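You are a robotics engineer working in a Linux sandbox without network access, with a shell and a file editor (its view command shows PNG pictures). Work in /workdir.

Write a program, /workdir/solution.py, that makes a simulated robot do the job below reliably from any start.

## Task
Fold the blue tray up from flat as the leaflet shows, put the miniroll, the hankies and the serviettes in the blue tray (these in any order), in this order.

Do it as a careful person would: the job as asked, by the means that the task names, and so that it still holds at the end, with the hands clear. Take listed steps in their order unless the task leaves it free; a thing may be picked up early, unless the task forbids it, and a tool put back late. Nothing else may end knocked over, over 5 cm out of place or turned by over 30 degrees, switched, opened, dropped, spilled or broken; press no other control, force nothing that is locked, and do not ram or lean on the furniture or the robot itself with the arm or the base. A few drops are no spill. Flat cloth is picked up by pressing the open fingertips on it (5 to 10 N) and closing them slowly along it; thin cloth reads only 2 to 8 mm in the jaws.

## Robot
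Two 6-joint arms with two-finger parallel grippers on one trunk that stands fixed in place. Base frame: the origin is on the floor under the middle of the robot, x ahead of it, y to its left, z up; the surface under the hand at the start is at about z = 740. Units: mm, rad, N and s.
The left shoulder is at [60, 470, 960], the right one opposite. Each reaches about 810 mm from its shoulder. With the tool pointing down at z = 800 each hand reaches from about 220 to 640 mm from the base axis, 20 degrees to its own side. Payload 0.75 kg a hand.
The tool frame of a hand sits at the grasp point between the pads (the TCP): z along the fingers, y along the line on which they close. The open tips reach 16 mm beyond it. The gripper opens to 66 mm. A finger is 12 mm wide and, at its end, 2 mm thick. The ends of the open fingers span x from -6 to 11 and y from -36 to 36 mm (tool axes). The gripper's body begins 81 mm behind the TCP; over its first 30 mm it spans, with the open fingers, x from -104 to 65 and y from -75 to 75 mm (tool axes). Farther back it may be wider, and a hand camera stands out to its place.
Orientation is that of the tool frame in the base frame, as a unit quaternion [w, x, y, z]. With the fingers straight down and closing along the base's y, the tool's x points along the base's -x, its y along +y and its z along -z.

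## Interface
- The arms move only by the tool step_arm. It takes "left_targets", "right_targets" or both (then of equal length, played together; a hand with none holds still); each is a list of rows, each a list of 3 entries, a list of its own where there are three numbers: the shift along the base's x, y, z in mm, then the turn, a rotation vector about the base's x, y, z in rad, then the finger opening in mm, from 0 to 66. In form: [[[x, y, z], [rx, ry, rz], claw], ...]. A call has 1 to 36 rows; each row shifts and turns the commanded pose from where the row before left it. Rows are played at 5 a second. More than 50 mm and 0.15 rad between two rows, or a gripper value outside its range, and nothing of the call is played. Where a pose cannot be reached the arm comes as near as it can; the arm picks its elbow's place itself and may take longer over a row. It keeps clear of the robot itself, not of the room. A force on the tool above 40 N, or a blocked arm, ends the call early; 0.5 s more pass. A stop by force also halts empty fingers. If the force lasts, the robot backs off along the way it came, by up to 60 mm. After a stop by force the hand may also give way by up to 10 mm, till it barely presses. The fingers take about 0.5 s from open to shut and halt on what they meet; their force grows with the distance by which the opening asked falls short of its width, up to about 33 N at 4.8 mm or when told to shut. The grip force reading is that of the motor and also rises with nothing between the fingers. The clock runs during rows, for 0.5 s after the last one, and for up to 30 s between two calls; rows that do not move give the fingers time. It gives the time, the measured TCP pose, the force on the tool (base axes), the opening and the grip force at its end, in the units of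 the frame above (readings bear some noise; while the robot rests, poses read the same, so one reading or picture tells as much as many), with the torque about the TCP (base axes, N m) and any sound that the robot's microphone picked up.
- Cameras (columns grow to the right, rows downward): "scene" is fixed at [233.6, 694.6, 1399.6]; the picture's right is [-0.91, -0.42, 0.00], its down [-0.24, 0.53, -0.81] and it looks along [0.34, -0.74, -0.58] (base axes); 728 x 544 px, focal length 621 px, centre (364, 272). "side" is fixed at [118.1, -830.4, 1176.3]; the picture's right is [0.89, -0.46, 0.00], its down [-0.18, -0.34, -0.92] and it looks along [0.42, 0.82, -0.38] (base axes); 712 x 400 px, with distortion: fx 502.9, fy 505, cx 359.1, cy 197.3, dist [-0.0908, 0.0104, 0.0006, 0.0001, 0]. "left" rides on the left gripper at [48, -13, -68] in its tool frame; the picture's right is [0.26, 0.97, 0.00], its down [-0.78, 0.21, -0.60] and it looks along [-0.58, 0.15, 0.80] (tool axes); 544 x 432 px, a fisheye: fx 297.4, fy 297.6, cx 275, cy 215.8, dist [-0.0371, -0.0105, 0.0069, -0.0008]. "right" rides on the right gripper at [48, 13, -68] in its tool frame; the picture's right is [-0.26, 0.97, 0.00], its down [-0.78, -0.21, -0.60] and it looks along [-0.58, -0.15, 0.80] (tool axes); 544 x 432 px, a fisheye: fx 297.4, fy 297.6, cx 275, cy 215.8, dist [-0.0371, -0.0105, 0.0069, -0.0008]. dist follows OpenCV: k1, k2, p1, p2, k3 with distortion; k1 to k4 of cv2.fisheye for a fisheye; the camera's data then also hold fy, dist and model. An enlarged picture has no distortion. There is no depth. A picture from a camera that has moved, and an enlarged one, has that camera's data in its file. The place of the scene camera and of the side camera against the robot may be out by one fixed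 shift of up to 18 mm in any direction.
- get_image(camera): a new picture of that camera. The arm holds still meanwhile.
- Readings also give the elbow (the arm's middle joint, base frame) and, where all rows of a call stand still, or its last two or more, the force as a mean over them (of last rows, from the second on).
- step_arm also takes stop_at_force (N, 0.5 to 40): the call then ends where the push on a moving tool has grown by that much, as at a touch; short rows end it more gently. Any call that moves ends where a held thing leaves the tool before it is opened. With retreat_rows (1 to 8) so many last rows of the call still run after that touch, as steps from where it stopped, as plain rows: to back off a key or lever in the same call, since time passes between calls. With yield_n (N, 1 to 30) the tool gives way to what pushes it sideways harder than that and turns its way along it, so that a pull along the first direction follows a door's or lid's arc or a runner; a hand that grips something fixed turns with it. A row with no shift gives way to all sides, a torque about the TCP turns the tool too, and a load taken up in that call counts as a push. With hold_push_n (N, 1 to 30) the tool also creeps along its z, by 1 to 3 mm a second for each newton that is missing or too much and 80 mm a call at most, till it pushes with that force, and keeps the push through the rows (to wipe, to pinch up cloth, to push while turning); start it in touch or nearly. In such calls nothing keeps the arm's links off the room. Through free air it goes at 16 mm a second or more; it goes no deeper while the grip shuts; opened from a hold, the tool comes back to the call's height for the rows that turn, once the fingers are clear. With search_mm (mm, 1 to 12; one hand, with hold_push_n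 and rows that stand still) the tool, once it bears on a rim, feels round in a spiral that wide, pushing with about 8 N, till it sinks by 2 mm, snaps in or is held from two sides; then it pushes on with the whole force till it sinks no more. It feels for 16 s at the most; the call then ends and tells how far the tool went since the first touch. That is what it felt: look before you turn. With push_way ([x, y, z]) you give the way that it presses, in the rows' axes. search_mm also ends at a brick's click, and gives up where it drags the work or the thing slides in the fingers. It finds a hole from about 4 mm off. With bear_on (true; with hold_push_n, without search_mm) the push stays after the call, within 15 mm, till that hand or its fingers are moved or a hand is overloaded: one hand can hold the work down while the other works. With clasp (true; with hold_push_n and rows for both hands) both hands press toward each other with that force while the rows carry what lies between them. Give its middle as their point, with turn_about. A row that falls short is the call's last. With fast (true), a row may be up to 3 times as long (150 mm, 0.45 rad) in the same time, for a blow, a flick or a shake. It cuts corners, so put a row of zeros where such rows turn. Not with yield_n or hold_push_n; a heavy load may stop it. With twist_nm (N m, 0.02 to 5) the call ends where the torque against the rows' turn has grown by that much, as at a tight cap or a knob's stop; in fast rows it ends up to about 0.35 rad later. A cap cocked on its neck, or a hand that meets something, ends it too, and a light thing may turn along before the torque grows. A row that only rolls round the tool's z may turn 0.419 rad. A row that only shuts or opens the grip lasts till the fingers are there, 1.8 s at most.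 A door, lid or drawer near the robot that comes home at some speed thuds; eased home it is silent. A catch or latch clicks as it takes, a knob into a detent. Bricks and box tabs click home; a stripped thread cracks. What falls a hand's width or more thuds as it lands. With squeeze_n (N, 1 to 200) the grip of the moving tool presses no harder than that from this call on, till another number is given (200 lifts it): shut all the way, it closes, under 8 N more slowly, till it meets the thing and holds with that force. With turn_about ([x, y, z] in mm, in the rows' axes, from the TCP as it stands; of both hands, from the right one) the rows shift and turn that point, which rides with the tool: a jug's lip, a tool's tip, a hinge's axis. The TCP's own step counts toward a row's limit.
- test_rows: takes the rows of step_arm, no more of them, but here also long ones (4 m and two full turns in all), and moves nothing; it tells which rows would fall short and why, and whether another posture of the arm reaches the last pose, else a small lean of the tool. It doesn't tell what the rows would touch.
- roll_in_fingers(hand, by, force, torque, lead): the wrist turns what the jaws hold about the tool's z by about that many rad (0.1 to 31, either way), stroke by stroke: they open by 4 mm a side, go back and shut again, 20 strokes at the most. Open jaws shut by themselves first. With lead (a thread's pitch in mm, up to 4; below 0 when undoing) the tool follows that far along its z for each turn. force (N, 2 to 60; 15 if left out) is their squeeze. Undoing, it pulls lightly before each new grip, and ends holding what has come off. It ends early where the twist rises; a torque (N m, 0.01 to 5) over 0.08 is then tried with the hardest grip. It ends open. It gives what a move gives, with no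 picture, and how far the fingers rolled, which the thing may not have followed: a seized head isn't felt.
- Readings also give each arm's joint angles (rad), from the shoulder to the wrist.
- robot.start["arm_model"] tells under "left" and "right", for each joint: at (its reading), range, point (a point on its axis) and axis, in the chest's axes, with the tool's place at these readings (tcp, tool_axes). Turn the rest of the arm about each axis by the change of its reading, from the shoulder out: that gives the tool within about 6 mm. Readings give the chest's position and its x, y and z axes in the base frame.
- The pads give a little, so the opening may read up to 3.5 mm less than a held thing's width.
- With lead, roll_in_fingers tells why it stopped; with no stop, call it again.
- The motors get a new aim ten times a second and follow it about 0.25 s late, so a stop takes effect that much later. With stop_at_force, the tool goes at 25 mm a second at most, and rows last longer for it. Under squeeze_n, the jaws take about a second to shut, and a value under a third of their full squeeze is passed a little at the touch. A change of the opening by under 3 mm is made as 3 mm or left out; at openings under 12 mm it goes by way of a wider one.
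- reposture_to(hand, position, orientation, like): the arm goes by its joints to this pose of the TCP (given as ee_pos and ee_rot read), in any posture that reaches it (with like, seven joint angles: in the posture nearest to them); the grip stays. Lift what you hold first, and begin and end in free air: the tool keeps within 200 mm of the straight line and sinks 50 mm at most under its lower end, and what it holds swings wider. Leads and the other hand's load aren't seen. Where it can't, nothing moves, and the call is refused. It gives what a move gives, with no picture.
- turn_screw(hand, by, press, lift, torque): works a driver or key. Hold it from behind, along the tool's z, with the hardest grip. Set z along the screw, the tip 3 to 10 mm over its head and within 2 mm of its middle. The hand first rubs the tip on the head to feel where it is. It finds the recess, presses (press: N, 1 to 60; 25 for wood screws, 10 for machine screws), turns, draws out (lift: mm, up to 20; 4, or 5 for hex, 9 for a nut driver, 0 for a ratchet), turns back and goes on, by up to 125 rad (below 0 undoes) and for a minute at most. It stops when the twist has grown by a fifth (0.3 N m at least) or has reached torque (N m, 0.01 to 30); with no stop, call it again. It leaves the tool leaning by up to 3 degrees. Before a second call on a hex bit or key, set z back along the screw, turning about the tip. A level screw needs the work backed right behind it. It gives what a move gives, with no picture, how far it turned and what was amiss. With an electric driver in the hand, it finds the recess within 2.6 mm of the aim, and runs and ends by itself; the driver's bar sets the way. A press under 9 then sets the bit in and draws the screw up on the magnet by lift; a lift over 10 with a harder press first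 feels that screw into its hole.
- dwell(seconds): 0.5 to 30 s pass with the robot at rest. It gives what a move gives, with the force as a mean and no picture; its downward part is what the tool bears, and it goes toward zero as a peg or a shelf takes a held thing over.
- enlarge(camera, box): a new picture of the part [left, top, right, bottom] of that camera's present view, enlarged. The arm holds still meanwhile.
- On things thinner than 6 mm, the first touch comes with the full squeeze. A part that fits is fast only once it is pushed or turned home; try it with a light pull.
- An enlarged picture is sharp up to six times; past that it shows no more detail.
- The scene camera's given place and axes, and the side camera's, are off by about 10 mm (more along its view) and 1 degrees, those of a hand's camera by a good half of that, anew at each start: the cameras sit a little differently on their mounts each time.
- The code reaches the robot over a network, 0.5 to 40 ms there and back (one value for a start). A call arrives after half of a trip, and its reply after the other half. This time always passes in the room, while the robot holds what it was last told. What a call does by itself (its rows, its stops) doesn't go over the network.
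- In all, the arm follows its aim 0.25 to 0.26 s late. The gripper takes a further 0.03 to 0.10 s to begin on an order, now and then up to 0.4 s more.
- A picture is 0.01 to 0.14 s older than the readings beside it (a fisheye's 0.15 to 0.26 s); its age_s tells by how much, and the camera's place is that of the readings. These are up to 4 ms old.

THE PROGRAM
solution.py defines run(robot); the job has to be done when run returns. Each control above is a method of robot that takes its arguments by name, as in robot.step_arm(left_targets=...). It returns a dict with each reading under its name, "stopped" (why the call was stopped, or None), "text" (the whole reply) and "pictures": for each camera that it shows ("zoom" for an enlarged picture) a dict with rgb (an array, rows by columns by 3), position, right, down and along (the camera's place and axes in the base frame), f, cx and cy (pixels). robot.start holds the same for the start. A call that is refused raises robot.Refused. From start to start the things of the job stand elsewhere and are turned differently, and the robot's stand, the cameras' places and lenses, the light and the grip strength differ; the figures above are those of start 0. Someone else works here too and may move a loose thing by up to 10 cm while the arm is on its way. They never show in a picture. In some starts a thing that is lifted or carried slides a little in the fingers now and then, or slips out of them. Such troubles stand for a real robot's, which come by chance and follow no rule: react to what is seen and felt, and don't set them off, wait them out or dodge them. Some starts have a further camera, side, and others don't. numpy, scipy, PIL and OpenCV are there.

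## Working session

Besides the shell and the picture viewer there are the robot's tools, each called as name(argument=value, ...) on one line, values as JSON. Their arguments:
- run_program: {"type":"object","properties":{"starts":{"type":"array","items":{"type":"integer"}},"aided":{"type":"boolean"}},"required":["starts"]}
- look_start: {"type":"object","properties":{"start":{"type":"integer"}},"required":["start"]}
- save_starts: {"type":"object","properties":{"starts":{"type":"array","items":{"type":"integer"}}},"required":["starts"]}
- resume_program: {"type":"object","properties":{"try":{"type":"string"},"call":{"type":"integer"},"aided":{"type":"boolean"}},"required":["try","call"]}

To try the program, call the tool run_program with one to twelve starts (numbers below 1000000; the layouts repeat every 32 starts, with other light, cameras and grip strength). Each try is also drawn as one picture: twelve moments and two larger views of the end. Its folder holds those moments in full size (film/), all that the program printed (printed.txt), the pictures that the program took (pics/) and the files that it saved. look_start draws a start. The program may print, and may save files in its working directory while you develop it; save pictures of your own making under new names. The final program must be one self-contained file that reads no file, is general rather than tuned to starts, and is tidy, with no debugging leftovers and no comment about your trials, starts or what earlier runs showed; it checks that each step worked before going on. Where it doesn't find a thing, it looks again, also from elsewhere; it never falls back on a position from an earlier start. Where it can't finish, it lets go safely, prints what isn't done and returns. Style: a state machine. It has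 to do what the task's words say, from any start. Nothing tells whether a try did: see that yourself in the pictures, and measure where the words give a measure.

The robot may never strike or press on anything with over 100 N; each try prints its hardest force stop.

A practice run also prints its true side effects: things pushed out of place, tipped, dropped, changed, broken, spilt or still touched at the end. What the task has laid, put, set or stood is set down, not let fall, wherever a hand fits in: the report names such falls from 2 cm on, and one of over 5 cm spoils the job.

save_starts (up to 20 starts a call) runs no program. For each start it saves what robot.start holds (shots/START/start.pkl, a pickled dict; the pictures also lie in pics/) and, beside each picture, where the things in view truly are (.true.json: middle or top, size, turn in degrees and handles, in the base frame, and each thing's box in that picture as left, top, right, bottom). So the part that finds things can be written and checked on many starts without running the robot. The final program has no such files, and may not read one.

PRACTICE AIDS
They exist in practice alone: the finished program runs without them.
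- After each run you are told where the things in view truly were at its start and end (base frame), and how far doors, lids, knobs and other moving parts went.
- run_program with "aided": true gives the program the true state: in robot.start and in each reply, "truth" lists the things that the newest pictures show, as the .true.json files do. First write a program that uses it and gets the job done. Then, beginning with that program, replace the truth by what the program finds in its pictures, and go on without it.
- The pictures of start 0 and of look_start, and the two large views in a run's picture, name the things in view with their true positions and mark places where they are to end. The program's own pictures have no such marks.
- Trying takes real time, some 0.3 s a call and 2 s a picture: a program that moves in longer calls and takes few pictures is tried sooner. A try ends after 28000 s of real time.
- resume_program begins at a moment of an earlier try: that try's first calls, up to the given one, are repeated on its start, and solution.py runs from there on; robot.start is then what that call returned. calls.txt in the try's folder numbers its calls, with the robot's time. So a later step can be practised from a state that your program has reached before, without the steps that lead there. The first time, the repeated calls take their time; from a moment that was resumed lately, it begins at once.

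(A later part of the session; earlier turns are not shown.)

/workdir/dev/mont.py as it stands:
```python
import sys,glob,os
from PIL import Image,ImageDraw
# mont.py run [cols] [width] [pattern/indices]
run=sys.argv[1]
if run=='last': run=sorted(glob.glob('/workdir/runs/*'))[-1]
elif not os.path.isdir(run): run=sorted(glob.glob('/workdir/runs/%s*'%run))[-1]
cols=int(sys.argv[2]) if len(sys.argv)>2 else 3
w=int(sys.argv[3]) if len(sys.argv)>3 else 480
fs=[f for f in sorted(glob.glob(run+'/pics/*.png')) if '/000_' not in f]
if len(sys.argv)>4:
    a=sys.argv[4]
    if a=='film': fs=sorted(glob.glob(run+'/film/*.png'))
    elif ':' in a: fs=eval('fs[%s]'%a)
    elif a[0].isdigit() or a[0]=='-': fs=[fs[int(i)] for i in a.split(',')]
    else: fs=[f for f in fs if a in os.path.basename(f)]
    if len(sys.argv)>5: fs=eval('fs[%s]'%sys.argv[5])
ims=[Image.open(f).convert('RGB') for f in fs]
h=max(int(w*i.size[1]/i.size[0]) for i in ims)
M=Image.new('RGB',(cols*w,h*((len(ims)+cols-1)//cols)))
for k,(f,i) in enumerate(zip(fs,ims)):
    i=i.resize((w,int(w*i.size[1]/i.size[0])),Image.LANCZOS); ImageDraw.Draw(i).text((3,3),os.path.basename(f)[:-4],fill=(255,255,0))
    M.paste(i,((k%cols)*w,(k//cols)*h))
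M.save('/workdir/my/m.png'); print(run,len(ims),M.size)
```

run_program(starts=[0], aided=true)

```text
start 0: the program ran to its end; ended at 164 s after 106 calls; force stops 0; side effects: smp tray is still touched; picture: runs/026_start0/film.png
truly, at the start (base frame, mm): blue tray middle [428.0, -38.0, 741.0], turned -92.0 degrees; miniroll middle [532.0, 359.0, 789.0], turned -37.0 degrees; blue tray inside top [432.0, -38.0, 743.0], turned -92.0 degrees; hankies middle [681.0, -271.0, 753.0], turned 89.0 degrees; serviettes middle [589.0, -413.0, 758.0], turned 93.0 degrees; blue tray left front ear middle [338.0, 101.0, 741.0], turned to 0.0 degrees (shut 90.0, open 0.0); blue tray right wall top middle [421.0, -212.0, 741.0], turned to 0.0 degrees (shut 90.0, open 0.0); blue tray right front ear middle [326.0, -168.0, 741.0], turned to 0.0 degrees (shut 90.0, open 0.0); blue tray right outer wall middle [422.0, -177.0, 741.0], turned to 0.0 degrees (shut 90.0, open 0.0); blue tray left wall top middle [436.0, 137.0, 741.0], turned to 0.0 degrees (shut 90.0, open 0.0); blue tray right inner wall middle [419.0, -247.0, 741.0], turned to 0.0 degrees (shut 90.0, open 0.0); blue tray left outer wall middle [434.0, 102.0, 741.0], turned to 0.0 degrees (shut 90.0, open 0.0); blue tray left inner wall middle [437.0, 171.0, 741.0], turned to 0.0 degrees (shut 90.0, open 0.0); blue tray front wall middle [330.0, -33.0, 741.0], turned to 0.0 degrees (shut 90.0, open 0.0); blue tray right back ear middle [519.0, -176.0, 741.0], turned to 0.0 degrees (shut 90.0, open 0.0); blue tray left back ear middle [531.0, 93.0, 741.0], turned to 0.0 degrees (shut 90.0, open 0.0)
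truly, at the end (base frame, mm): blue tray middle [408.0, -27.0, 741.0], turned -92.0 degrees; miniroll middle [532.0, 359.0, 789.0], turned -37.0 degrees; blue tray inside top [412.0, -27.0, 743.0], turned -92.0 degrees; hankies middle [681.0, -271.0, 753.0], turned 89.0 degrees; serviettes middle [589.0, -413.0, 758.0], turned 93.0 degrees; blue tray front wall middle [310.0, -24.0, 743.0], turned to 2.1 degrees (shut 90.0, open 0.0); blue tray left outer wall middle [414.0, 113.0, 742.0], turned to 0.3 degrees (shut 90.0, open 0.0); blue tray right back ear middle [500.0, -166.0, 745.0], turned to 0.4 degrees (shut 90.0, open 0.0); blue tray back wall middle [506.0, -31.0, 745.0], turned to 6.2 degrees (shut 90.0, open 0.0); blue tray right outer wall middle [403.0, -167.0, 742.0], turned to 0.3 degrees (shut 90.0, open 0.0); blue tray left front ear middle [317.0, 111.0, 743.0], turned to 0.3 degrees (shut 90.0, open 0.0); blue tray right wall top middle [402.0, -202.0, 742.0], turned to 0.2 degrees (shut 90.0, open 0.0); blue tray right inner wall middle [400.0, -236.0, 742.0], turned to -0.0 degrees (shut 90.0, open 0.0); blue tray left wall top middle [415.0, 147.0, 742.0], turned to 0.1 degrees (shut 90.0, open 0.0); blue tray left back ear middle [510.0, 104.0, 745.0], turned to 0.0 degrees (shut 90.0, open 0.0); blue tray right front ear middle [307.0, -158.0, 743.0], turned to 1.2 degrees (shut 90.0, open 0.0)
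truly, parts that move: blue tray left front ear turns from 90 (shut) to 0 (open) degrees: 0 at the start, 0 to 0.4 on the way, 0.3 at the end; blue tray right wall top turns from 90 (shut) to 0 (open) degrees: 0 at the start, 0 to 0.4 on the way, 0.2 at the end; blue tray right front ear turns from 90 (shut) to 0 (open) degrees: 0 at the start, 0 to 1.3 on the way, 1.2 at the end; blue tray right outer wall turns from 90 (shut) to 0 (open) degrees: 0 at the start, 0 to 0.8 on the way, 0.3 at the end; blue tray left wall top turns from 90 (shut) to 0 (open) degrees: 0 at the start, 0 to 0.4 on the way, 0.1 at the end; blue tray right inner wall turns from 90 (shut) to 0 (open) degrees: 0 at the start, 0 to 0 on the way, -0 at the end; blue tray left outer wall turns from 90 (shut) to 0 (open) degrees: 0 at the start, 0 to 0.4 on the way, 0.3 at the end; blue tray left inner wall turns from 90 (shut) to 0 (open) degrees: 0 at the start, 0 to 0 on the way, -0 at the end
   3.4 w60.1 f16 F-10,22 fw=6.1 bw=3.5 
   11.0 w60.1 f16 F-11,23 fw=13.7 bw=3.5 
   18.3 w43.7 f0 F-3,16 bw=3.5 
back t=81 r tip[-66.  -52.7   2.1] err[ 1.2 -1.5 -0. ] F[ 2.7  1.5 16.4] w65  fw=2.0 bw=3.5 | [401.0, -33.0, 741.0] -94.0 t0
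N15 p20 b3 shut t=84 r tip[-73.8 -51.9   1.9] err[-6.5 -0.7 -0.2] F[-1.6 -1.  15.9] w48  fw=1.7 bw=3.6 | [396.0, -32.0, 743.0] -94.0 t1

   3.3 w48.0 f10 F-10,22 fw=6.3 bw=3.6 
creased t=89  fw=2.0 bw=3.9 | [409.0, -27.0, 741.0] -92.0 t0
hold t=99 l tip[29.1 16.5  3.6] err[ 4.1 -3.5  0.8] F[-0.9  0.5 15.2] w0  fw=2.0 bw=3.9 | [409.0, -27.0, 741.0] -92.0 t0
sweep45 t=107 r tip[-100.3  -59.2   35.3] err[ 0.1  0.8 -0.1] F[ 0.6 -0.7 -5.8] w0  fw=2.0 bw=3.9 | [409.0, -27.0, 741.0] -92.0 t0
sweep90 t=109 r tip[-66.7 -59.5  45.7] err[-0.2  0.5 -0.7] F[-4.7 -5.8  1.7] w0  fw=2.0 bw=3.9 | [409.0, -27.0, 741.0] -92.0 t0
sweep135 t=111 r tip[-34.8 -59.6  32.9] err[-0.1  0.4 -0.3] F[-6.4 -5.3  1.3] w0  fw=2.0 bw=3.9 | [409.0, -27.0, 741.0] -92.0 t0
sweepend t=113 r tip[-21.5 -58.1   7.4] err[ 0.4  1.9 -0.3] F[-4.7 -5.3  3.1] w0  fw=2.0 bw=3.9 | [409.0, -27.0, 741.0] -92.0 t0
swept t=116  fw=2.0 bw=3.9 | [409.0, -27.0, 741.0] -92.0 t0
hold t=126 l tip[-26.3   9.8   3.1] err[ 1.7 -0.2  0.8] F[-1.5  1.  16.8] w0  fw=2.0 bw=3.9 | [408.0, -27.0, 741.0] -92.0 t0
sweep45 t=134 r tip[103.6 -75.1  34.2] err[ 3.2 -0.1 -1.2] F[12.2  7.3 -4.6] w0  fw=2.0 bw=6.2 | [408.0, -27.0, 741.0] -92.0 t0
sweep90 t=136 r tip[ 70.2 -76.8  48.5] err[ 3.7 -1.8  2.1] F[10.7  7.2 -3.8] w0  fw=2.0 bw=6.2 | [408.0, -27.0, 741.0] -92.0 t0
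sweep135 t=137 r tip[ 38.5 -76.3  35.3] err[ 3.9 -1.3  2. ] F[ 8.9  5.9 -4.6] w0  fw=2.0 bw=6.2 | [408.0, -27.0, 741.0] -92.0 t0
sweepend t=139 r tip[ 26.2 -76.6  13.3] err[ 4.2 -1.6  5.6] F[2.2 1.3 2.8] w0  fw=2.0 bw=6.2 | [408.0, -27.0, 741.0] -92.0 t0
swept t=143  fw=2.1 bw=6.2 | [408.0, -27.0, 741.0] -92.0 t0
ear60 t=149 r tip[ -33.2 -123.1   42.3] err[0.4 0.9 0.3] F[-4.7 -5.9  1.4] w0  fw=2.1 bw=6.2 | [408.0, -27.0, 741.0] -92.0 t0
earend t=151 r tip[-31.3 -87.8  41.9] err[ 0.7  1.2 -0.1] F[-5.8 -6.3  1.2] w0  fw=2.1 bw=6.2 | [408.0, -27.0, 741.0] -92.0 t0
eared t=154  fw=2.1 bw=6.2 | [408.0, -27.0, 741.0] -92.0 t0
ear60 t=159 r tip[  31.6 -124.9   38.2] err[-1.9 -0.9 -3.8] F[ 5.1  4.7 -4.9] w0  fw=2.1 bw=6.2 | [408.0, -27.0, 741.0] -92.0 t0
earend t=161 r tip[ 31.2 -86.9  41.4] err[-0.9  2.1 -0.6] F[-6.9 -6.   1.6] w0  fw=2.1 bw=6.2 | [408.0, -27.0, 741.0] -92.0 t0
eared t=164  fw=2.1 bw=6.2 | [408.0, -27.0, 741.0] -92.0 t0
```

```bash
cd /workdir; head -24 runs/026*/printed.txt; python3 dev/mont.py last 2 500
```

```text
drag0 t=8 l tip[ -2.4 142.1   2.2] err[-2.4  2.1  1.7] F[-5.9  4.5 18. ] w0 r tip[  -0.2 -141.     2.8] err[-0.2 -1.   2.3] F[-9.  -6.3 19.8] w0   | [429.0, -38.0, 741.0] -92.0 t0
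drag1 t=9 l tip[-18.2 138.7   2.6] err[9.4 6.6 2.1] F[ 9.8 -5.2  4.3] w0 r tip[ -13.7 -147.2    3.3] err[4.2 0.5 2.8] F[6.5 5.8 2.3] w0   | [417.0, -41.0, 741.0] -92.0 t0
drag2 t=10 l tip[-24.1 136.9   2.6] err[12.9 11.4  2.1] F[10.3 -1.6  5.3] w0 r tip[ -16.6 -149.3    2.9] err[ 5.5 -1.1  2.4] F[6.1 3.1 2. ] w0   | [413.0, -42.0, 741.0] -91.0 t0
drag2 t=11 l tip[-29.3 130.5   2.8] err[11.2  9.8  2.3] F[-2.9  8.9  8. ] w0 r tip[ -16.9 -149.7    2.9] err[ 6.4 -3.1  2.4] F[6.5 2.2 3. ] w0   | [412.0, -42.0, 742.0] -91.0 t0
dragged t=14   | [411.0, -43.0, 742.0] -91.0 t0
slide  6.0/8 3.3/-1 1.5/-0 -0.7/-2 [127. -87.  -3.] [123. -85.  -3.]
  4.2] q0.65 | -4.0 z[-0.9  3.4] q0.36 | -3.4 z[-0.5  3. ] q0.36 | -2.8 z[-0.4  2.6] q0.36
N15 p22 b5 shut t=31 r tip[ 62.5 -86.7   2.3] err[3.3 0.3 2.1] F[ 9.2  7.1 14.8] w60   | [409.0, -42.0, 742.0] -92.0 t0

   2.2 w59.2 f16 F-13,16 bw=4.5 
   9.7 w59.2 f16 F-10,17 bw=12.0 
   17.8 w58.9 f16 F-10,20 bw=20.2 
back t=40 r tip[ 56.3 -86.1   1.8] err[-2.8  0.9  1.6] F[-18.3 -13.   26.8] w65  bw=2.6 | [402.0, -39.0, 742.0] -94.0 t0
N15 p22 b5 shut t=46 r tip[ 57.9 -85.3   1.8] err[-1.3  1.7  1.6] F[-5.6 -4.2 26.3] w57  bw=3.2 | [405.0, -39.0, 745.0] -94.0 t3

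   2.2 w57.0 f15 F-12,17 bw=4.8 
   10.0 w56.7 f14 F-12,18 bw=12.2 
   17.7 w46.2 f0 F-8,17 bw=2.3 
creased t=54  bw=3.4 | [398.0, -37.0, 741.0] -95.0 t0
slide  6.0/8 5.8/9 5.6/11 5.6/14 5.5/14 5.4/16 5.3/16 [-135.   -51.2   -3. ] [-110.5  -50.    -3. ]
 ] q-0.76 | -3.4 z[-3.1  1.2] q-0.90 | -3.9 z[-3.4  1.3] q-0.27 | -4.4 z[-3.9  1.4] q-0.09
N15 p20 b3 shut t=72 r tip[-71.1 -49.7   1.4] err[-3.9  1.5 -0.7] F[-0.7  2.2 12.6] w63  bw=3.5 | [396.0, -34.0, 742.0] -95.0 t0

   3.4 w60.1 f16 F-10,22 fw=6.1 bw=3.5 
/workdir/runs/026_start0 4 (1000, 746)
```

View /workdir/my/m.png

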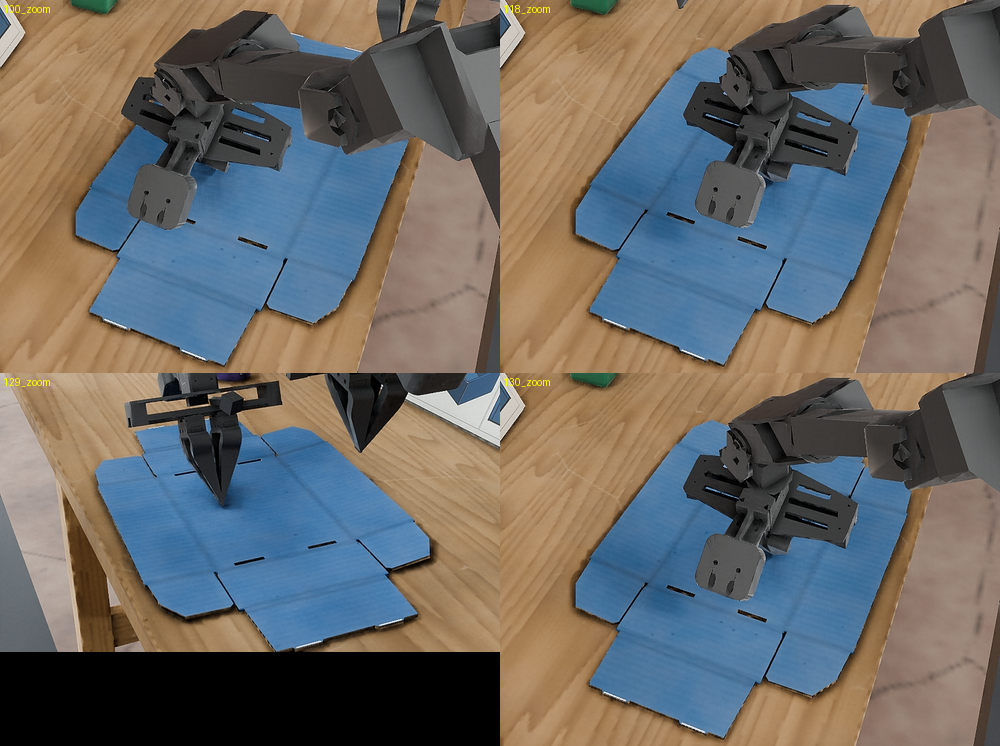

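```bash
cd /workdir && ls -la . dev my | head -80
```

```text
.:
total 52
drwxr-xr-x  8 agent agent  4096 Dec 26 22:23 .
drwxr-xr-x 22 root  root   4096 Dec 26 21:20 ..
drwxr-xr-x  2 agent agent  4096 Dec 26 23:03 dev
drwxr-xr-x  2 agent agent  4096 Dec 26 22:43 my
drwxr-xr-x  2 agent agent  4096 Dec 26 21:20 pics
drwxr-xr-x 26 agent agent  4096 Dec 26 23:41 runs
drwxr-xr-x 34 agent agent  4096 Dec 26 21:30 shots
-rw-r--r--  1 agent agent 14749 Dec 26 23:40 solution.py
drwxr-xr-x  3 agent agent  4096 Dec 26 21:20 start0

dev:
total 92
drwxr-xr-x 2 agent agent 4096 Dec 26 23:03 .
drwxr-xr-x 8 agent agent 4096 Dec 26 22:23 ..
-rw-r--r-- 1 agent agent 1206 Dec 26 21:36 e1.py
-rw-r--r-- 1 agent agent 2187 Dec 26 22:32 e2.py
-rw-r--r-- 1 agent agent 1147 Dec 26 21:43 e3.py
-rw-r--r-- 1 agent agent 2300 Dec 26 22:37 e4.py
-rw-r--r-- 1 agent agent 1290 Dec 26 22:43 e5.py
-rw-r--r-- 1 agent agent 2358 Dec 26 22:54 e6.py
-rw-r--r-- 1 agent agent  459 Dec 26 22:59 e7.py
-rw-r--r-- 1 agent agent  737 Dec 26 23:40 e8.py
-rw-r--r-- 1 agent agent 1394 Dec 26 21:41 geo.py
-rw-r--r-- 1 agent agent 1127 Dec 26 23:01 hull.py
-rw-r--r-- 1 agent agent  629 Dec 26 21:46 id.py
-rw-r--r-- 1 agent agent  939 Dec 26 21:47 id2.py
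-rw-r--r-- 1 agent agent 1078 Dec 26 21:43 kin.py
-rw-r--r-- 1 agent agent  952 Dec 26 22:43 lay.py
-rw-r--r-- 1 agent agent 8246 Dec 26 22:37 lib0.py
-rwxr-xr-x 1 agent agent   85 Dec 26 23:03 mk.sh
-rw-r--r-- 1 agent agent 1164 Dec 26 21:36 mont.py
-rw-r--r-- 1 agent agent 5766 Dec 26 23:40 ops.py

my:
total 16016
drwxr-xr-x 2 agent agent    4096 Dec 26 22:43 .
drwxr-xr-x 8 agent agent    4096 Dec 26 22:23 ..
-rw-r--r-- 1 agent agent  812093 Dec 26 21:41 a.png
-rw-r--r-- 1 agent agent 3126846 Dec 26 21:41 b.png
-rw-r--r-- 1 agent agent 2662788 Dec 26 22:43 lay.png
-rw-r--r-- 1 agent agent  981981 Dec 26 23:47 m.png
-rw-r--r-- 1 agent agent 4352220 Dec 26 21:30 m0.png
-rw-r--r-- 1 agent agent 4440715 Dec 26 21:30 m1.png
```

```bash
cd /workdir && cat dev/lib0.py && cat dev/ops.py && cat dev/e8.py
```

```text
import numpy as np, time, json
from scipy.spatial.transform import Rotation as Rot
np.set_printoptions(precision=1,suppress=True,linewidth=200)
rad=np.radians
def unit(v):
    v=np.asarray(v,float); return v/np.linalg.norm(v)
def quat2R(q): return Rot.from_quat([q[1],q[2],q[3],q[0]]).as_matrix()
def R2quat(R):
    q=Rot.from_matrix(R).as_quat(); return [float(q[3]),float(q[0]),float(q[1]),float(q[2])]
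def rv(v): return Rot.from_rotvec(v).as_matrix()
def logR(R): return Rot.from_matrix(R).as_rotvec()
def frame(z,y):
    z=unit(z); y=unit(np.asarray(y,float)-z*np.dot(y,z)); return np.c_[np.cross(y,z),y,z]
def lean(az,tilt,roll=0):
    """tool leaning by tilt deg toward azimuth az; roll 0: jaws close level, across the lean"""
    a,t=rad(az),rad(tilt)
    z=[np.cos(a)*np.sin(t),np.sin(a)*np.sin(t),-np.cos(t)]
    return frame(z,[-np.sin(a),np.cos(a),0])@rv([0,0,rad(roll)])
SH={'left':np.array([60,470,960.]),'right':np.array([60,-470,960.])}
J6=[0,1,3,4,5,6]
def Ry(a): c,s=np.cos(a),np.sin(a); return np.array([[c,0,s],[0,1,0],[-s,0,c]])
def Rx(a): c,s=np.cos(a),np.sin(a); return np.array([[1,0,0],[0,c,-s],[0,s,c]])
def Rz(a): c,s=np.cos(a),np.sin(a); return np.array([[c,-s,0],[s,c,0],[0,0,1]])
TOOL0=np.array([[0,0,1],[0,1,0],[-1,0,0.]])
UPPER,FORE,HAND,CRANK=305.9,300.,199.8,0.1974
LIM=np.array([[-3.05,3.05],[-1.81,1.2217],[.035,3.1],[-3.05,3.05],[-1.83,2.19],[-3.05,3.05]])
class Kin:
    def __init__(s,h): s.m=-1 if h=='left' else 1; s.sh=SH[h]
    def chain(s,q):
        A=Rz(s.m*q[0]); el=s.sh+A@Ry(q[1]+CRANK)@[0,0,UPPER]
        B=A@Ry(q[1]+q[2]-np.pi/2); wr=el+B[:,0]*FORE
        C=B@Rx(s.m*q[3]); D=C@Ry(q[4]); R=D@Rx(s.m*q[5])@TOOL0
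        ax=np.array([s.m*A[:,2],A[:,1],A[:,1],s.m*B[:,0],C[:,1],s.m*D[:,0]])
        return wr+R[:,2]*HAND,R,ax,np.array([s.sh,s.sh,el,wr,wr,wr])
    def fk(s,q):
        p,R,ax,pt=s.chain(q); return p,R,np.r_[np.cross(ax,p-pt).T,ax.T]
    def ik(s,p,R,near=None):
        w=p-R[:,2]*HAND-s.sh; r=np.hypot(w[0],w[1]); d=min(np.hypot(r,w[2]),UPPER+FORE-.01)
        az=np.arctan2(w[1],w[0])
        a=np.arctan2(r,w[2])-np.arccos((UPPER**2+d*d-FORE**2)/(2*UPPER*d))
        b=np.pi-np.arccos((UPPER**2+FORE**2-d*d)/(2*UPPER*FORE))
        q2=a-CRANK; q3=b+CRANK
        M=(Rz(az)@Ry(q2+q3-np.pi/2)).T@R@TOOL0.T
        q5=np.arccos(np.clip(M[0,0],-1,1)); q4=np.arctan2(M[1,0],-M[2,0]); q6=np.arctan2(M[0,1],M[0,2])
        q=np.array([s.m*az,q2,q3,s.m*q4,q5,s.m*q6])
        if near is not None:
            c=[q,q*[1,1,1,1,-1,1]+[0,0,0,np.pi,0,np.pi]]
            for x in c: x[3:]=near[3:]+(x[3:]-near[3:]+np.pi)%(2*np.pi)-np.pi
            q=min(c,key=lambda x:abs(x-near).sum())
        return q
    def margin(s,q): return min((q-LIM[:,0]).min(),(LIM[:,1]-q).min())
PLAY=np.array([3.5,13,10,3,6,3])*1e-3
KP=np.array([60,140,170,15,30,10.])
class Arm:
    def __init__(s,h,r):
        s.h=h; s.K=Kin(h); s.q=np.array(r[h+'_joint angles'])[J6]
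        s.p=np.array(r[h+'_ee_pos']); s.R=quat2R(r[h+'_ee_rot']); s.g=r[h+'_grip_width']
        s.off=np.array([0,0,16.]); s.t=s.p+s.R@s.off; s.F=np.zeros(3)
        s.cp,s.cR=s.p.copy(),s.R.copy(); s.s=np.zeros(6); s.bp=np.zeros(3); s.bR=np.zeros(3)
    def aim(s,t,R,F):
        q=s.K.ik(t-R@s.off,R,s.q); s.s=np.clip(s.s+(q-s.q)/0.002,-1,1); s.q=q
        _,_,J=s.K.fk(q); Jt=(J[:3]+np.cross(J[3:].T,R@s.off).T)/1000
        p,Q,_=s.K.fk(q+PLAY*s.s+Jt.T@F/KP)
        s.t,s.R,s.F=t,R,F
        return p+s.bp,rv(s.bR)@Q
    def plan(s,wps,v,w):
        t,R,g,F=s.t,s.R,s.g,s.F; out=[]
        for wp in wps:
            wp=list(wp)+[None]*4
            t2=t if wp[0] is None else np.asarray(wp[0],float)
            R2=R if wp[1] is None else wp[1]
            g2=g if wp[2] is None else wp[2]
            F2=F if wp[3] is None else np.asarray(wp[3],float)
            d=logR(R2@R.T)
            if np.linalg.norm(d)>.5:
                qa=s.K.ik(t-R@s.off,R,s.q); qb=s.K.ik(t2-R2@s.off,R2)
                n=int(np.ceil(max(np.linalg.norm(t2-t)/v,np.linalg.norm(d)/w,abs(qb-qa).max()/w)))
                for i in range(1,n+1): out.append((t+(t2-t)*i/n,s.K.fk(qa+(qb-qa)*i/n)[1],g2,F+(F2-F)*i/n))
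                t,R,g,F=t2,R2,g2,F2; continue
            n=max(1,int(np.ceil(np.linalg.norm(t2-t)/v)),int(np.ceil(np.linalg.norm(d)/w)),int(np.ceil(np.linalg.norm(F2-F)/3)))
            for i in range(1,n+1): out.append((t+(t2-t)*i/n,rv(d*i/n)@R,g2,F+(F2-F)*i/n))
            t,R,g,F=t2,R2,g2,F2
        return out
    def rows(s,pl):
        out=[]
        for t,R,g,F in pl:
            p,Q=s.aim(t,R,F); s.g=g
            d=p-s.cp; a=logR(Q@s.cR.T)
            d*=min(1,49.5/max(np.linalg.norm(d),1e-9)); a*=min(1,.149/max(np.linalg.norm(a),1e-9))
            out.append([[float(x) for x in d],[float(x) for x in a],float(g)]); s.cp=s.cp+d; s.cR=rv(a)@s.cR
        return out
class Rig:
    def __init__(s,robot,model=None):
        s.r=robot; s.last=robot.start; s.truth={}
        s.take(robot.start)
        s.A={h:Arm(h,s.last) for h in SH}
    def take(s,r):
        if 'left_ee_pos' in r: s.last=r
        for t in r.get('truth',[]) or []: s.truth[t['name']]=t
        s.seen=[t['name'] for t in r.get('truth',[]) or []]
        return r
    def pos(s,h): return np.array(s.last[h+'_ee_pos'])
    def R(s,h): return quat2R(s.last[h+'_ee_rot'])
    def tip(s,h): return s.pos(h)+s.R(h)@s.A[h].off
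    def point(s,h,off):
        a=s.A[h]; off=np.array(off,float); a.t=a.t+a.R@(off-a.off); a.off=off
    def ctip(s,h): return s.A[h].t.copy()
    def F(s,h): return np.array(s.last[h+'_contact_force'])
    def resync(s,h):
        a=s.A[h]; a.cp,a.cR=s.pos(h),s.R(h); a.t,a.R=s.tip(h),s.R(h); a.F=np.zeros(3); a.s*=0
        a.q=np.array(s.last[h+'_joint angles'])[J6]
    def go(s,left=None,right=None,v=25,w=0.1,rest=0,free=False,**kw):
        P={h:s.A[h].plan(W,v,w) for h,W in (('left',left),('right',right)) if W}
        n=max(len(p) for p in P.values())+rest
        for p in P.values(): p+= [p[-1]]*(n-len(p))
        for i in range(0,n,36):
            r=s.take(s.r.step_arm(**{h+'_targets':s.A[h].rows(pl[i:i+36]) for h,pl in P.items()},**kw))
            extra=[l for l in r['text'].split('\n') if not l.startswith(('left_','right_','t:','chest','left joints','right joints','stops so far'))]
            if extra: print('   !!',' | '.join(extra)[:300])
            if r['stopped']:
                for h in P: s.resync(h)
                return r
        if free:
            for h in P:
                a=s.A[h]; e=logR(a.R@s.R(h).T); a.bR+=.7*e; a.bp+=.7*(a.t-a.R@a.off-s.pos(h))
        return r
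    def best(s,h,t,R):
        K=s.A[h].K; return min((R,R@Rz(np.pi)),key=lambda Q:abs(K.ik(t-16*Q[:,2],Q)[5]))
    def angles(s):
        N=['front wall','back wall','left front ear','left back ear','right front ear','right back ear','left outer wall','left wall top','left inner wall','right outer wall','right wall top','right inner wall']
        o=[]
        for n in N:
            t=s.truth.get('blue tray '+n)
            if t and abs(t['now'])>1.5: o.append(''.join(x[0] for x in n.split())+('=' if 'blue tray '+n in s.seen else '~')+'%.1f'%t['now'])
        t=s.truth.get('blue tray',{})
        return ' '.join(o)+' | %s %s t%s'%(t.get('centre'),t.get('yaw'),t.get('tilt'))
    def log(s,tag,*hs):
        o='%s t=%.0f '%(tag,s.last['t'])
        for h in hs: o+='%s tip%s err%s F%s w%.0f '%(h[0],s.loc(s.tip(h)),s.T.T@(s.tip(h)-s.ctip(h)),s.T.T@s.F(h),s.last[h+'_grip_width'])
        print(o,s.angles())
    def set_tray(s):
        t=s.truth['blue tray']; a=(t['yaw']+90+90)%180-90
        s.yaw=a; s.T=rv([0,0,rad(a)]); s.c=np.array([t['centre'][0],t['centre'][1],740.])
    def P(s,x,y,z): return s.c+s.T@np.array([x,y,z],float)
    def loc(s,p): return s.T.T@(p-s.c)
    def L(s,az,tilt,roll=0): return lean(az+s.yaw,tilt,roll)
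    def snap(s,cam,pt=None,size=120):
        if pt is None: return s.take(s.r.get_image(camera=cam))
        c=s.r.start['pictures'][cam]; d=np.asarray(pt)-c['position']
        u=c['cx']+c['f']*d@c['right']/(d@c['along']); v=c['cy']+c['f']*d@c['down']/(d@c['along'])
        k=c['f']*size/(d@c['along']); H,W=c['rgb'].shape[:2]
        box=[int(max(0,u-k)),int(max(0,v-k*H/W)),int(min(W,u+k)),int(min(H,v+k*H/W))]
        return s.take(s.r.enlarge(camera=cam,box=box))
X_,Y_,Z=np.eye(3)
OTHER={'left':'right','right':'left'}; SIDE={'left':1,'right':-1}
def post(g,a,b,xh):
    z=unit([np.tan(rad(a)),np.tan(rad(b)),-1]); return g.T@frame(z,np.cross(z,xh))
def vee(g,h,b,a=0): return post(g,a,-SIDE[h]*b,-SIDE[h]*Y_)
def land(g,h,p,press):
    g.go(**{h:[(p+Z*25,)]},free=True,v=20)
    g.go(**{h:[(p+Z*9,)]},free=True,v=6)
    g.go(**{h:[(p-Z*3,)]},v=2)
    g.go(**{h:[(None,None,None,-Z*press/2)]},rest=1)
def hold(g,h,x,y,b,press=16):
    g.point(h,[0,0,16]); p=g.P(x,y,3+6*np.sin(rad(b)))
    t=g.ctip(h); top=max(t[2],850)
    g.go(**{h:[([t[0],t[1],top],),([p[0],p[1],top],vee(g,h,b),0,[0,0,0])]},v=35,w=.14)
    land(g,h,p,press); g.log('hold',h); g.set_tray()
def unhold(g,h):
    g.go(**{h:[(None,None,None,[0,0,0]),(g.ctip(h)+Z*12,)]},v=6)
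    g.go(**{h:[(g.ctip(h)+Z*100,),(g.P(0,SIDE[h]*260,150),)]},v=35)
def crease(g,h,E,az,b,top,xh,N=9,press=20,gap=4,bias=0,back=0,step=4,psi=0):
    P=g.P; D=g.T@np.array([np.cos(rad(az)),np.sin(rad(az)),0]); E=P(E[0],E[1],0)
    Dl=g.T.T@D; xx=np.array(xh)*np.cos(rad(psi))-Dl*np.sin(rad(psi)); R0=g.T@frame(xx*np.tan(rad(b))-Z,np.cross(-Z,xx)); sg=np.sign(R0[:,1]@D)
    RR=lambda a: rv(np.cross(Z,D)*rad(a))@R0
    oa,ob=np.array([-4,-sg*33,16]),np.array([-4,sg*33,16])
    g.point(h,oa); A=E-D*gap; r=-4.6
    t=g.ctip(h); top_=max(t[2],850)
    g.go(**{h:[([t[0],t[1],top_],),([A[0],A[1],top_],RR(r),66,[0,0,0])]},v=35,w=.14)
    land(g,h,A,0); t0=g.tip(h); o=''
    for i in range(7):
        left=gap+2-(g.tip(h)-t0)@D; o+=' %.1f/%.0f'%(left,g.F(h)[2])
        if left<.7: break
        g.go(**{h:[(g.ctip(h)+D*min(left+1,3 if i else 6),)]},v=3)
    t=g.tip(h); t[2]=g.ctip(h)[2]; print('slide',o,g.loc(t),g.loc(g.ctip(h)))
    g.go(**{h:[(t+D*2,),(None,None,None,-Z*press/2)]},rest=1)
    zs=lambda: np.array([(g.pos(h)+g.R(h)@o)[2]-740 for o in (oa,ob)])
    tq=lambda: np.array(g.last[h+'_ft_torque'])@np.cross(Z,D)
    z0=zs(); q0=tq(); o='z%s q%.2f'%(z0,q0); zA=z0[0]
    for i in range(14):
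        r+=.6; g.go(**{h:[(None,RR(r))]}); z1=zs(); o+=' | %.1f z%s q%.2f'%(r,z1,tq())
        d=z1-z0; z0=z1
        if i==0: q0=tq(); zA=z1[0]
        elif tq()<-.05 or z1[0]>zA+.4: break
    for i in range(4):
        if z0[0]-zA<.45: break
        r-=.5; g.go(**{h:[(None,RR(r))]}); z0=zs(); o+=' | %.1f z%s q%.2f'%(r,z0,tq())
    if back: r-=back; g.go(**{h:[(None,RR(r))]}); o+=' | %.1f z%s q%.2f'%(r,zs(),tq())
    print(o[-90:])
    g.point(h,ob)
    for k,tp in enumerate(top):
        g.go(**{h:[(None,None,45)]},squeeze_n=N); g.log('N%d p%d b%d shut'%(N,press,bias),h)
        g.go(**{h:[(None,RR(r+2),None,-Z*press/2+D*bias)]},w=.02); o=''
        for a in range(4,tp+1,step):
            g.go(**{h:[(None,RR(a))]},w=.05); o+='\n   %.1f w%.1f f%.0f F%.0f,%.0f %s'%(np.degrees(logR(g.R(h)@R0.T)@np.cross(Z,D)),g.last[h+'_grip_width'],g.last[h+'_finger_force'],g.F(h)@D,g.F(h)[2],g.angles().split('|')[0])
            if g.last[h+'_grip_width']<54: break
        print(o)
        if k==len(top)-1: break
        g.go(**{h:[(None,None,None,-Z*press/2),(None,None,66)]},rest=1)
        g.go(**{h:[(None,RR(r+3))]},w=.06); g.go(**{h:[(None,RR(r+.3))]},w=.02); g.log('back',h)
    g.go(**{h:[(None,None,66,[0,0,0])]},squeeze_n=200)
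    g.go(**{h:[(g.ctip(h)+Z*8,),(g.ctip(h)+Z*110,RR(10))]},v=20); g.log('creased')
def sweep(g,h,sx,y,b,last=172):
    P=g.P; g.point(h,[0,0,16]); R=vee(g,h,b)
    at=lambda r,a:P(sx*(66.5+r*np.cos(rad(a))),y,1.4+r*np.sin(rad(a)))
    o=P(sx*146,y,5); t=g.ctip(h); top=max(t[2],850)
    g.go(**{h:[([t[0],t[1],top],),([o[0],o[1],top],R,0,[0,0,0])]},v=35,w=.14)
    g.go(**{h:[(o+Z*25,)]},free=True); g.go(**{h:[(o+Z*3,)]},free=True,v=6)
    g.go(**{h:[(o,),(at(62,4),),(at(56,14),),(at(52,28),),(at(48,45),)]},v=5); g.log('sweep45',h)
    g.go(**{h:[(at(45,a),) for a in (60,75,90)]},v=7); g.log('sweep90',h)
    g.go(**{h:[(at(45,a),) for a in (105,120,135)]},v=7); g.log('sweep135',h)
    g.go(**{h:[(at(45,150),),(at(45,160),),(at(45,last),)]},v=5); g.log('sweepend',h)
    g.go(**{h:[(at(45,a),) for a in (150,130,110,90,70)]+[(at(50,55),),(at(120,70),)]},v=14); g.log('swept'); g.set_tray()
def ear(g,h,sx,b,last=115,z=42,r=38):
    P=g.P; g.point(h,[0,0,16]); R=vee(g,h,b); sy=SIDE[h]
    at=lambda r,a,z=z:P(sx*(66.5-r*np.sin(rad(a))),sy*(105+r*np.cos(rad(a))),z)
    o=P(sx*112,sy*(105+r),z); t=g.ctip(h); top=max(t[2],850)
    g.go(**{h:[([t[0],t[1],top],),([o[0],o[1],top],R,0,[0,0,0]),(o,)]},v=35,w=.14,free=True)
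    g.go(**{h:[(at(r,a),) for a in (0,20,40,60)]},v=8); g.log('ear60',h)
    g.go(**{h:[(at(r,a),) for a in np.linspace(75,last,4)]},v=8); g.log('earend',h)
    g.go(**{h:[(at(r,a),) for a in (90,65,40,20)]+[(at(r,20,110),)]},v=14); g.log('eared'); g.set_tray()
def drag(g,c,yaw,press=8):
    W={}; pts={}
    for h in SH:
        g.point(h,[0,0,16]); pts[h]=np.array([0,SIDE[h]*140,3.5]); p=g.P(*pts[h]); t=g.ctip(h)
        W[h]=[([t[0],t[1],max(t[2],850)],),([p[0],p[1],850],vee(g,h,10),0,[0,0,0]),(p+Z*25,)]
    g.go(**W,v=35,w=.14,free=True)
    g.go(**{h:[(g.P(*pts[h])+Z*9,)] for h in SH},free=True,v=6)
    g.go(**{h:[(g.P(*pts[h])-Z*3,)] for h in SH},v=2)
    g.go(**{h:[(None,None,None,-Z*press/2)] for h in SH},rest=1); g.log('drag0','left','right')
    T=Rz(rad(yaw)); goal={h:np.array([c[0],c[1],737])+T@pts[h] for h in SH}
    R={h:T@g.T.T@g.A[h].R for h in SH}
    g.go(**{h:[(goal[h],R[h])] for h in SH},v=6,w=.04); g.log('drag1','left','right')
    for i in range(3):
        e={h:(goal[h]-g.tip(h))*[1,1,0] for h in SH}
        if max(np.linalg.norm(x) for x in e.values())<4: break
        g.go(**{h:[(g.ctip(h)+e[h],)] for h in SH},v=4); g.log('drag2','left','right')
    g.go(**{h:[(g.tip(h),None,None,[0,0,0]),(g.tip(h)+Z*12,),(g.tip(h)+Z*110,)] for h in SH},v=12); g.log('dragged'); g.set_tray()
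def run(robot):
    g=Rig(robot); g.set_tray()
    drag(g,(405,-45),0)
    g.go(left=[(g.P(0,260,200),)])
    crease(g,'right',(130.5,-85),180,0,(20,40),Y_,N=15,press=22,bias=5,step=8); g.set_tray()
    crease(g,'right',(-130.5,-50),0,0,(20,40),Y_,N=15,press=20,bias=3,step=8); g.set_tray()
    g.go(right=[(g.P(-100,-200,150),)])
    hold(g,'left',25,20,28)
    sweep(g,'right',-1,-60,18)
    g.snap('scene',g.P(0,0,0),250)
    g.go(left=[(None,None,None,[0,0,0]),(g.ctip('left')+Z*30,)],right=[(g.P(0,-200,150),)]); g.set_tray()
    hold(g,'left',-28,10,22)
    sweep(g,'right',1,-75,22)
    g.snap('scene',g.P(0,0,0),250)
    ear(g,'right',-1,10); ear(g,'right',1,10)
    g.snap('side',g.P(0,0,0),250); g.snap('scene',g.P(0,0,0),250)
```

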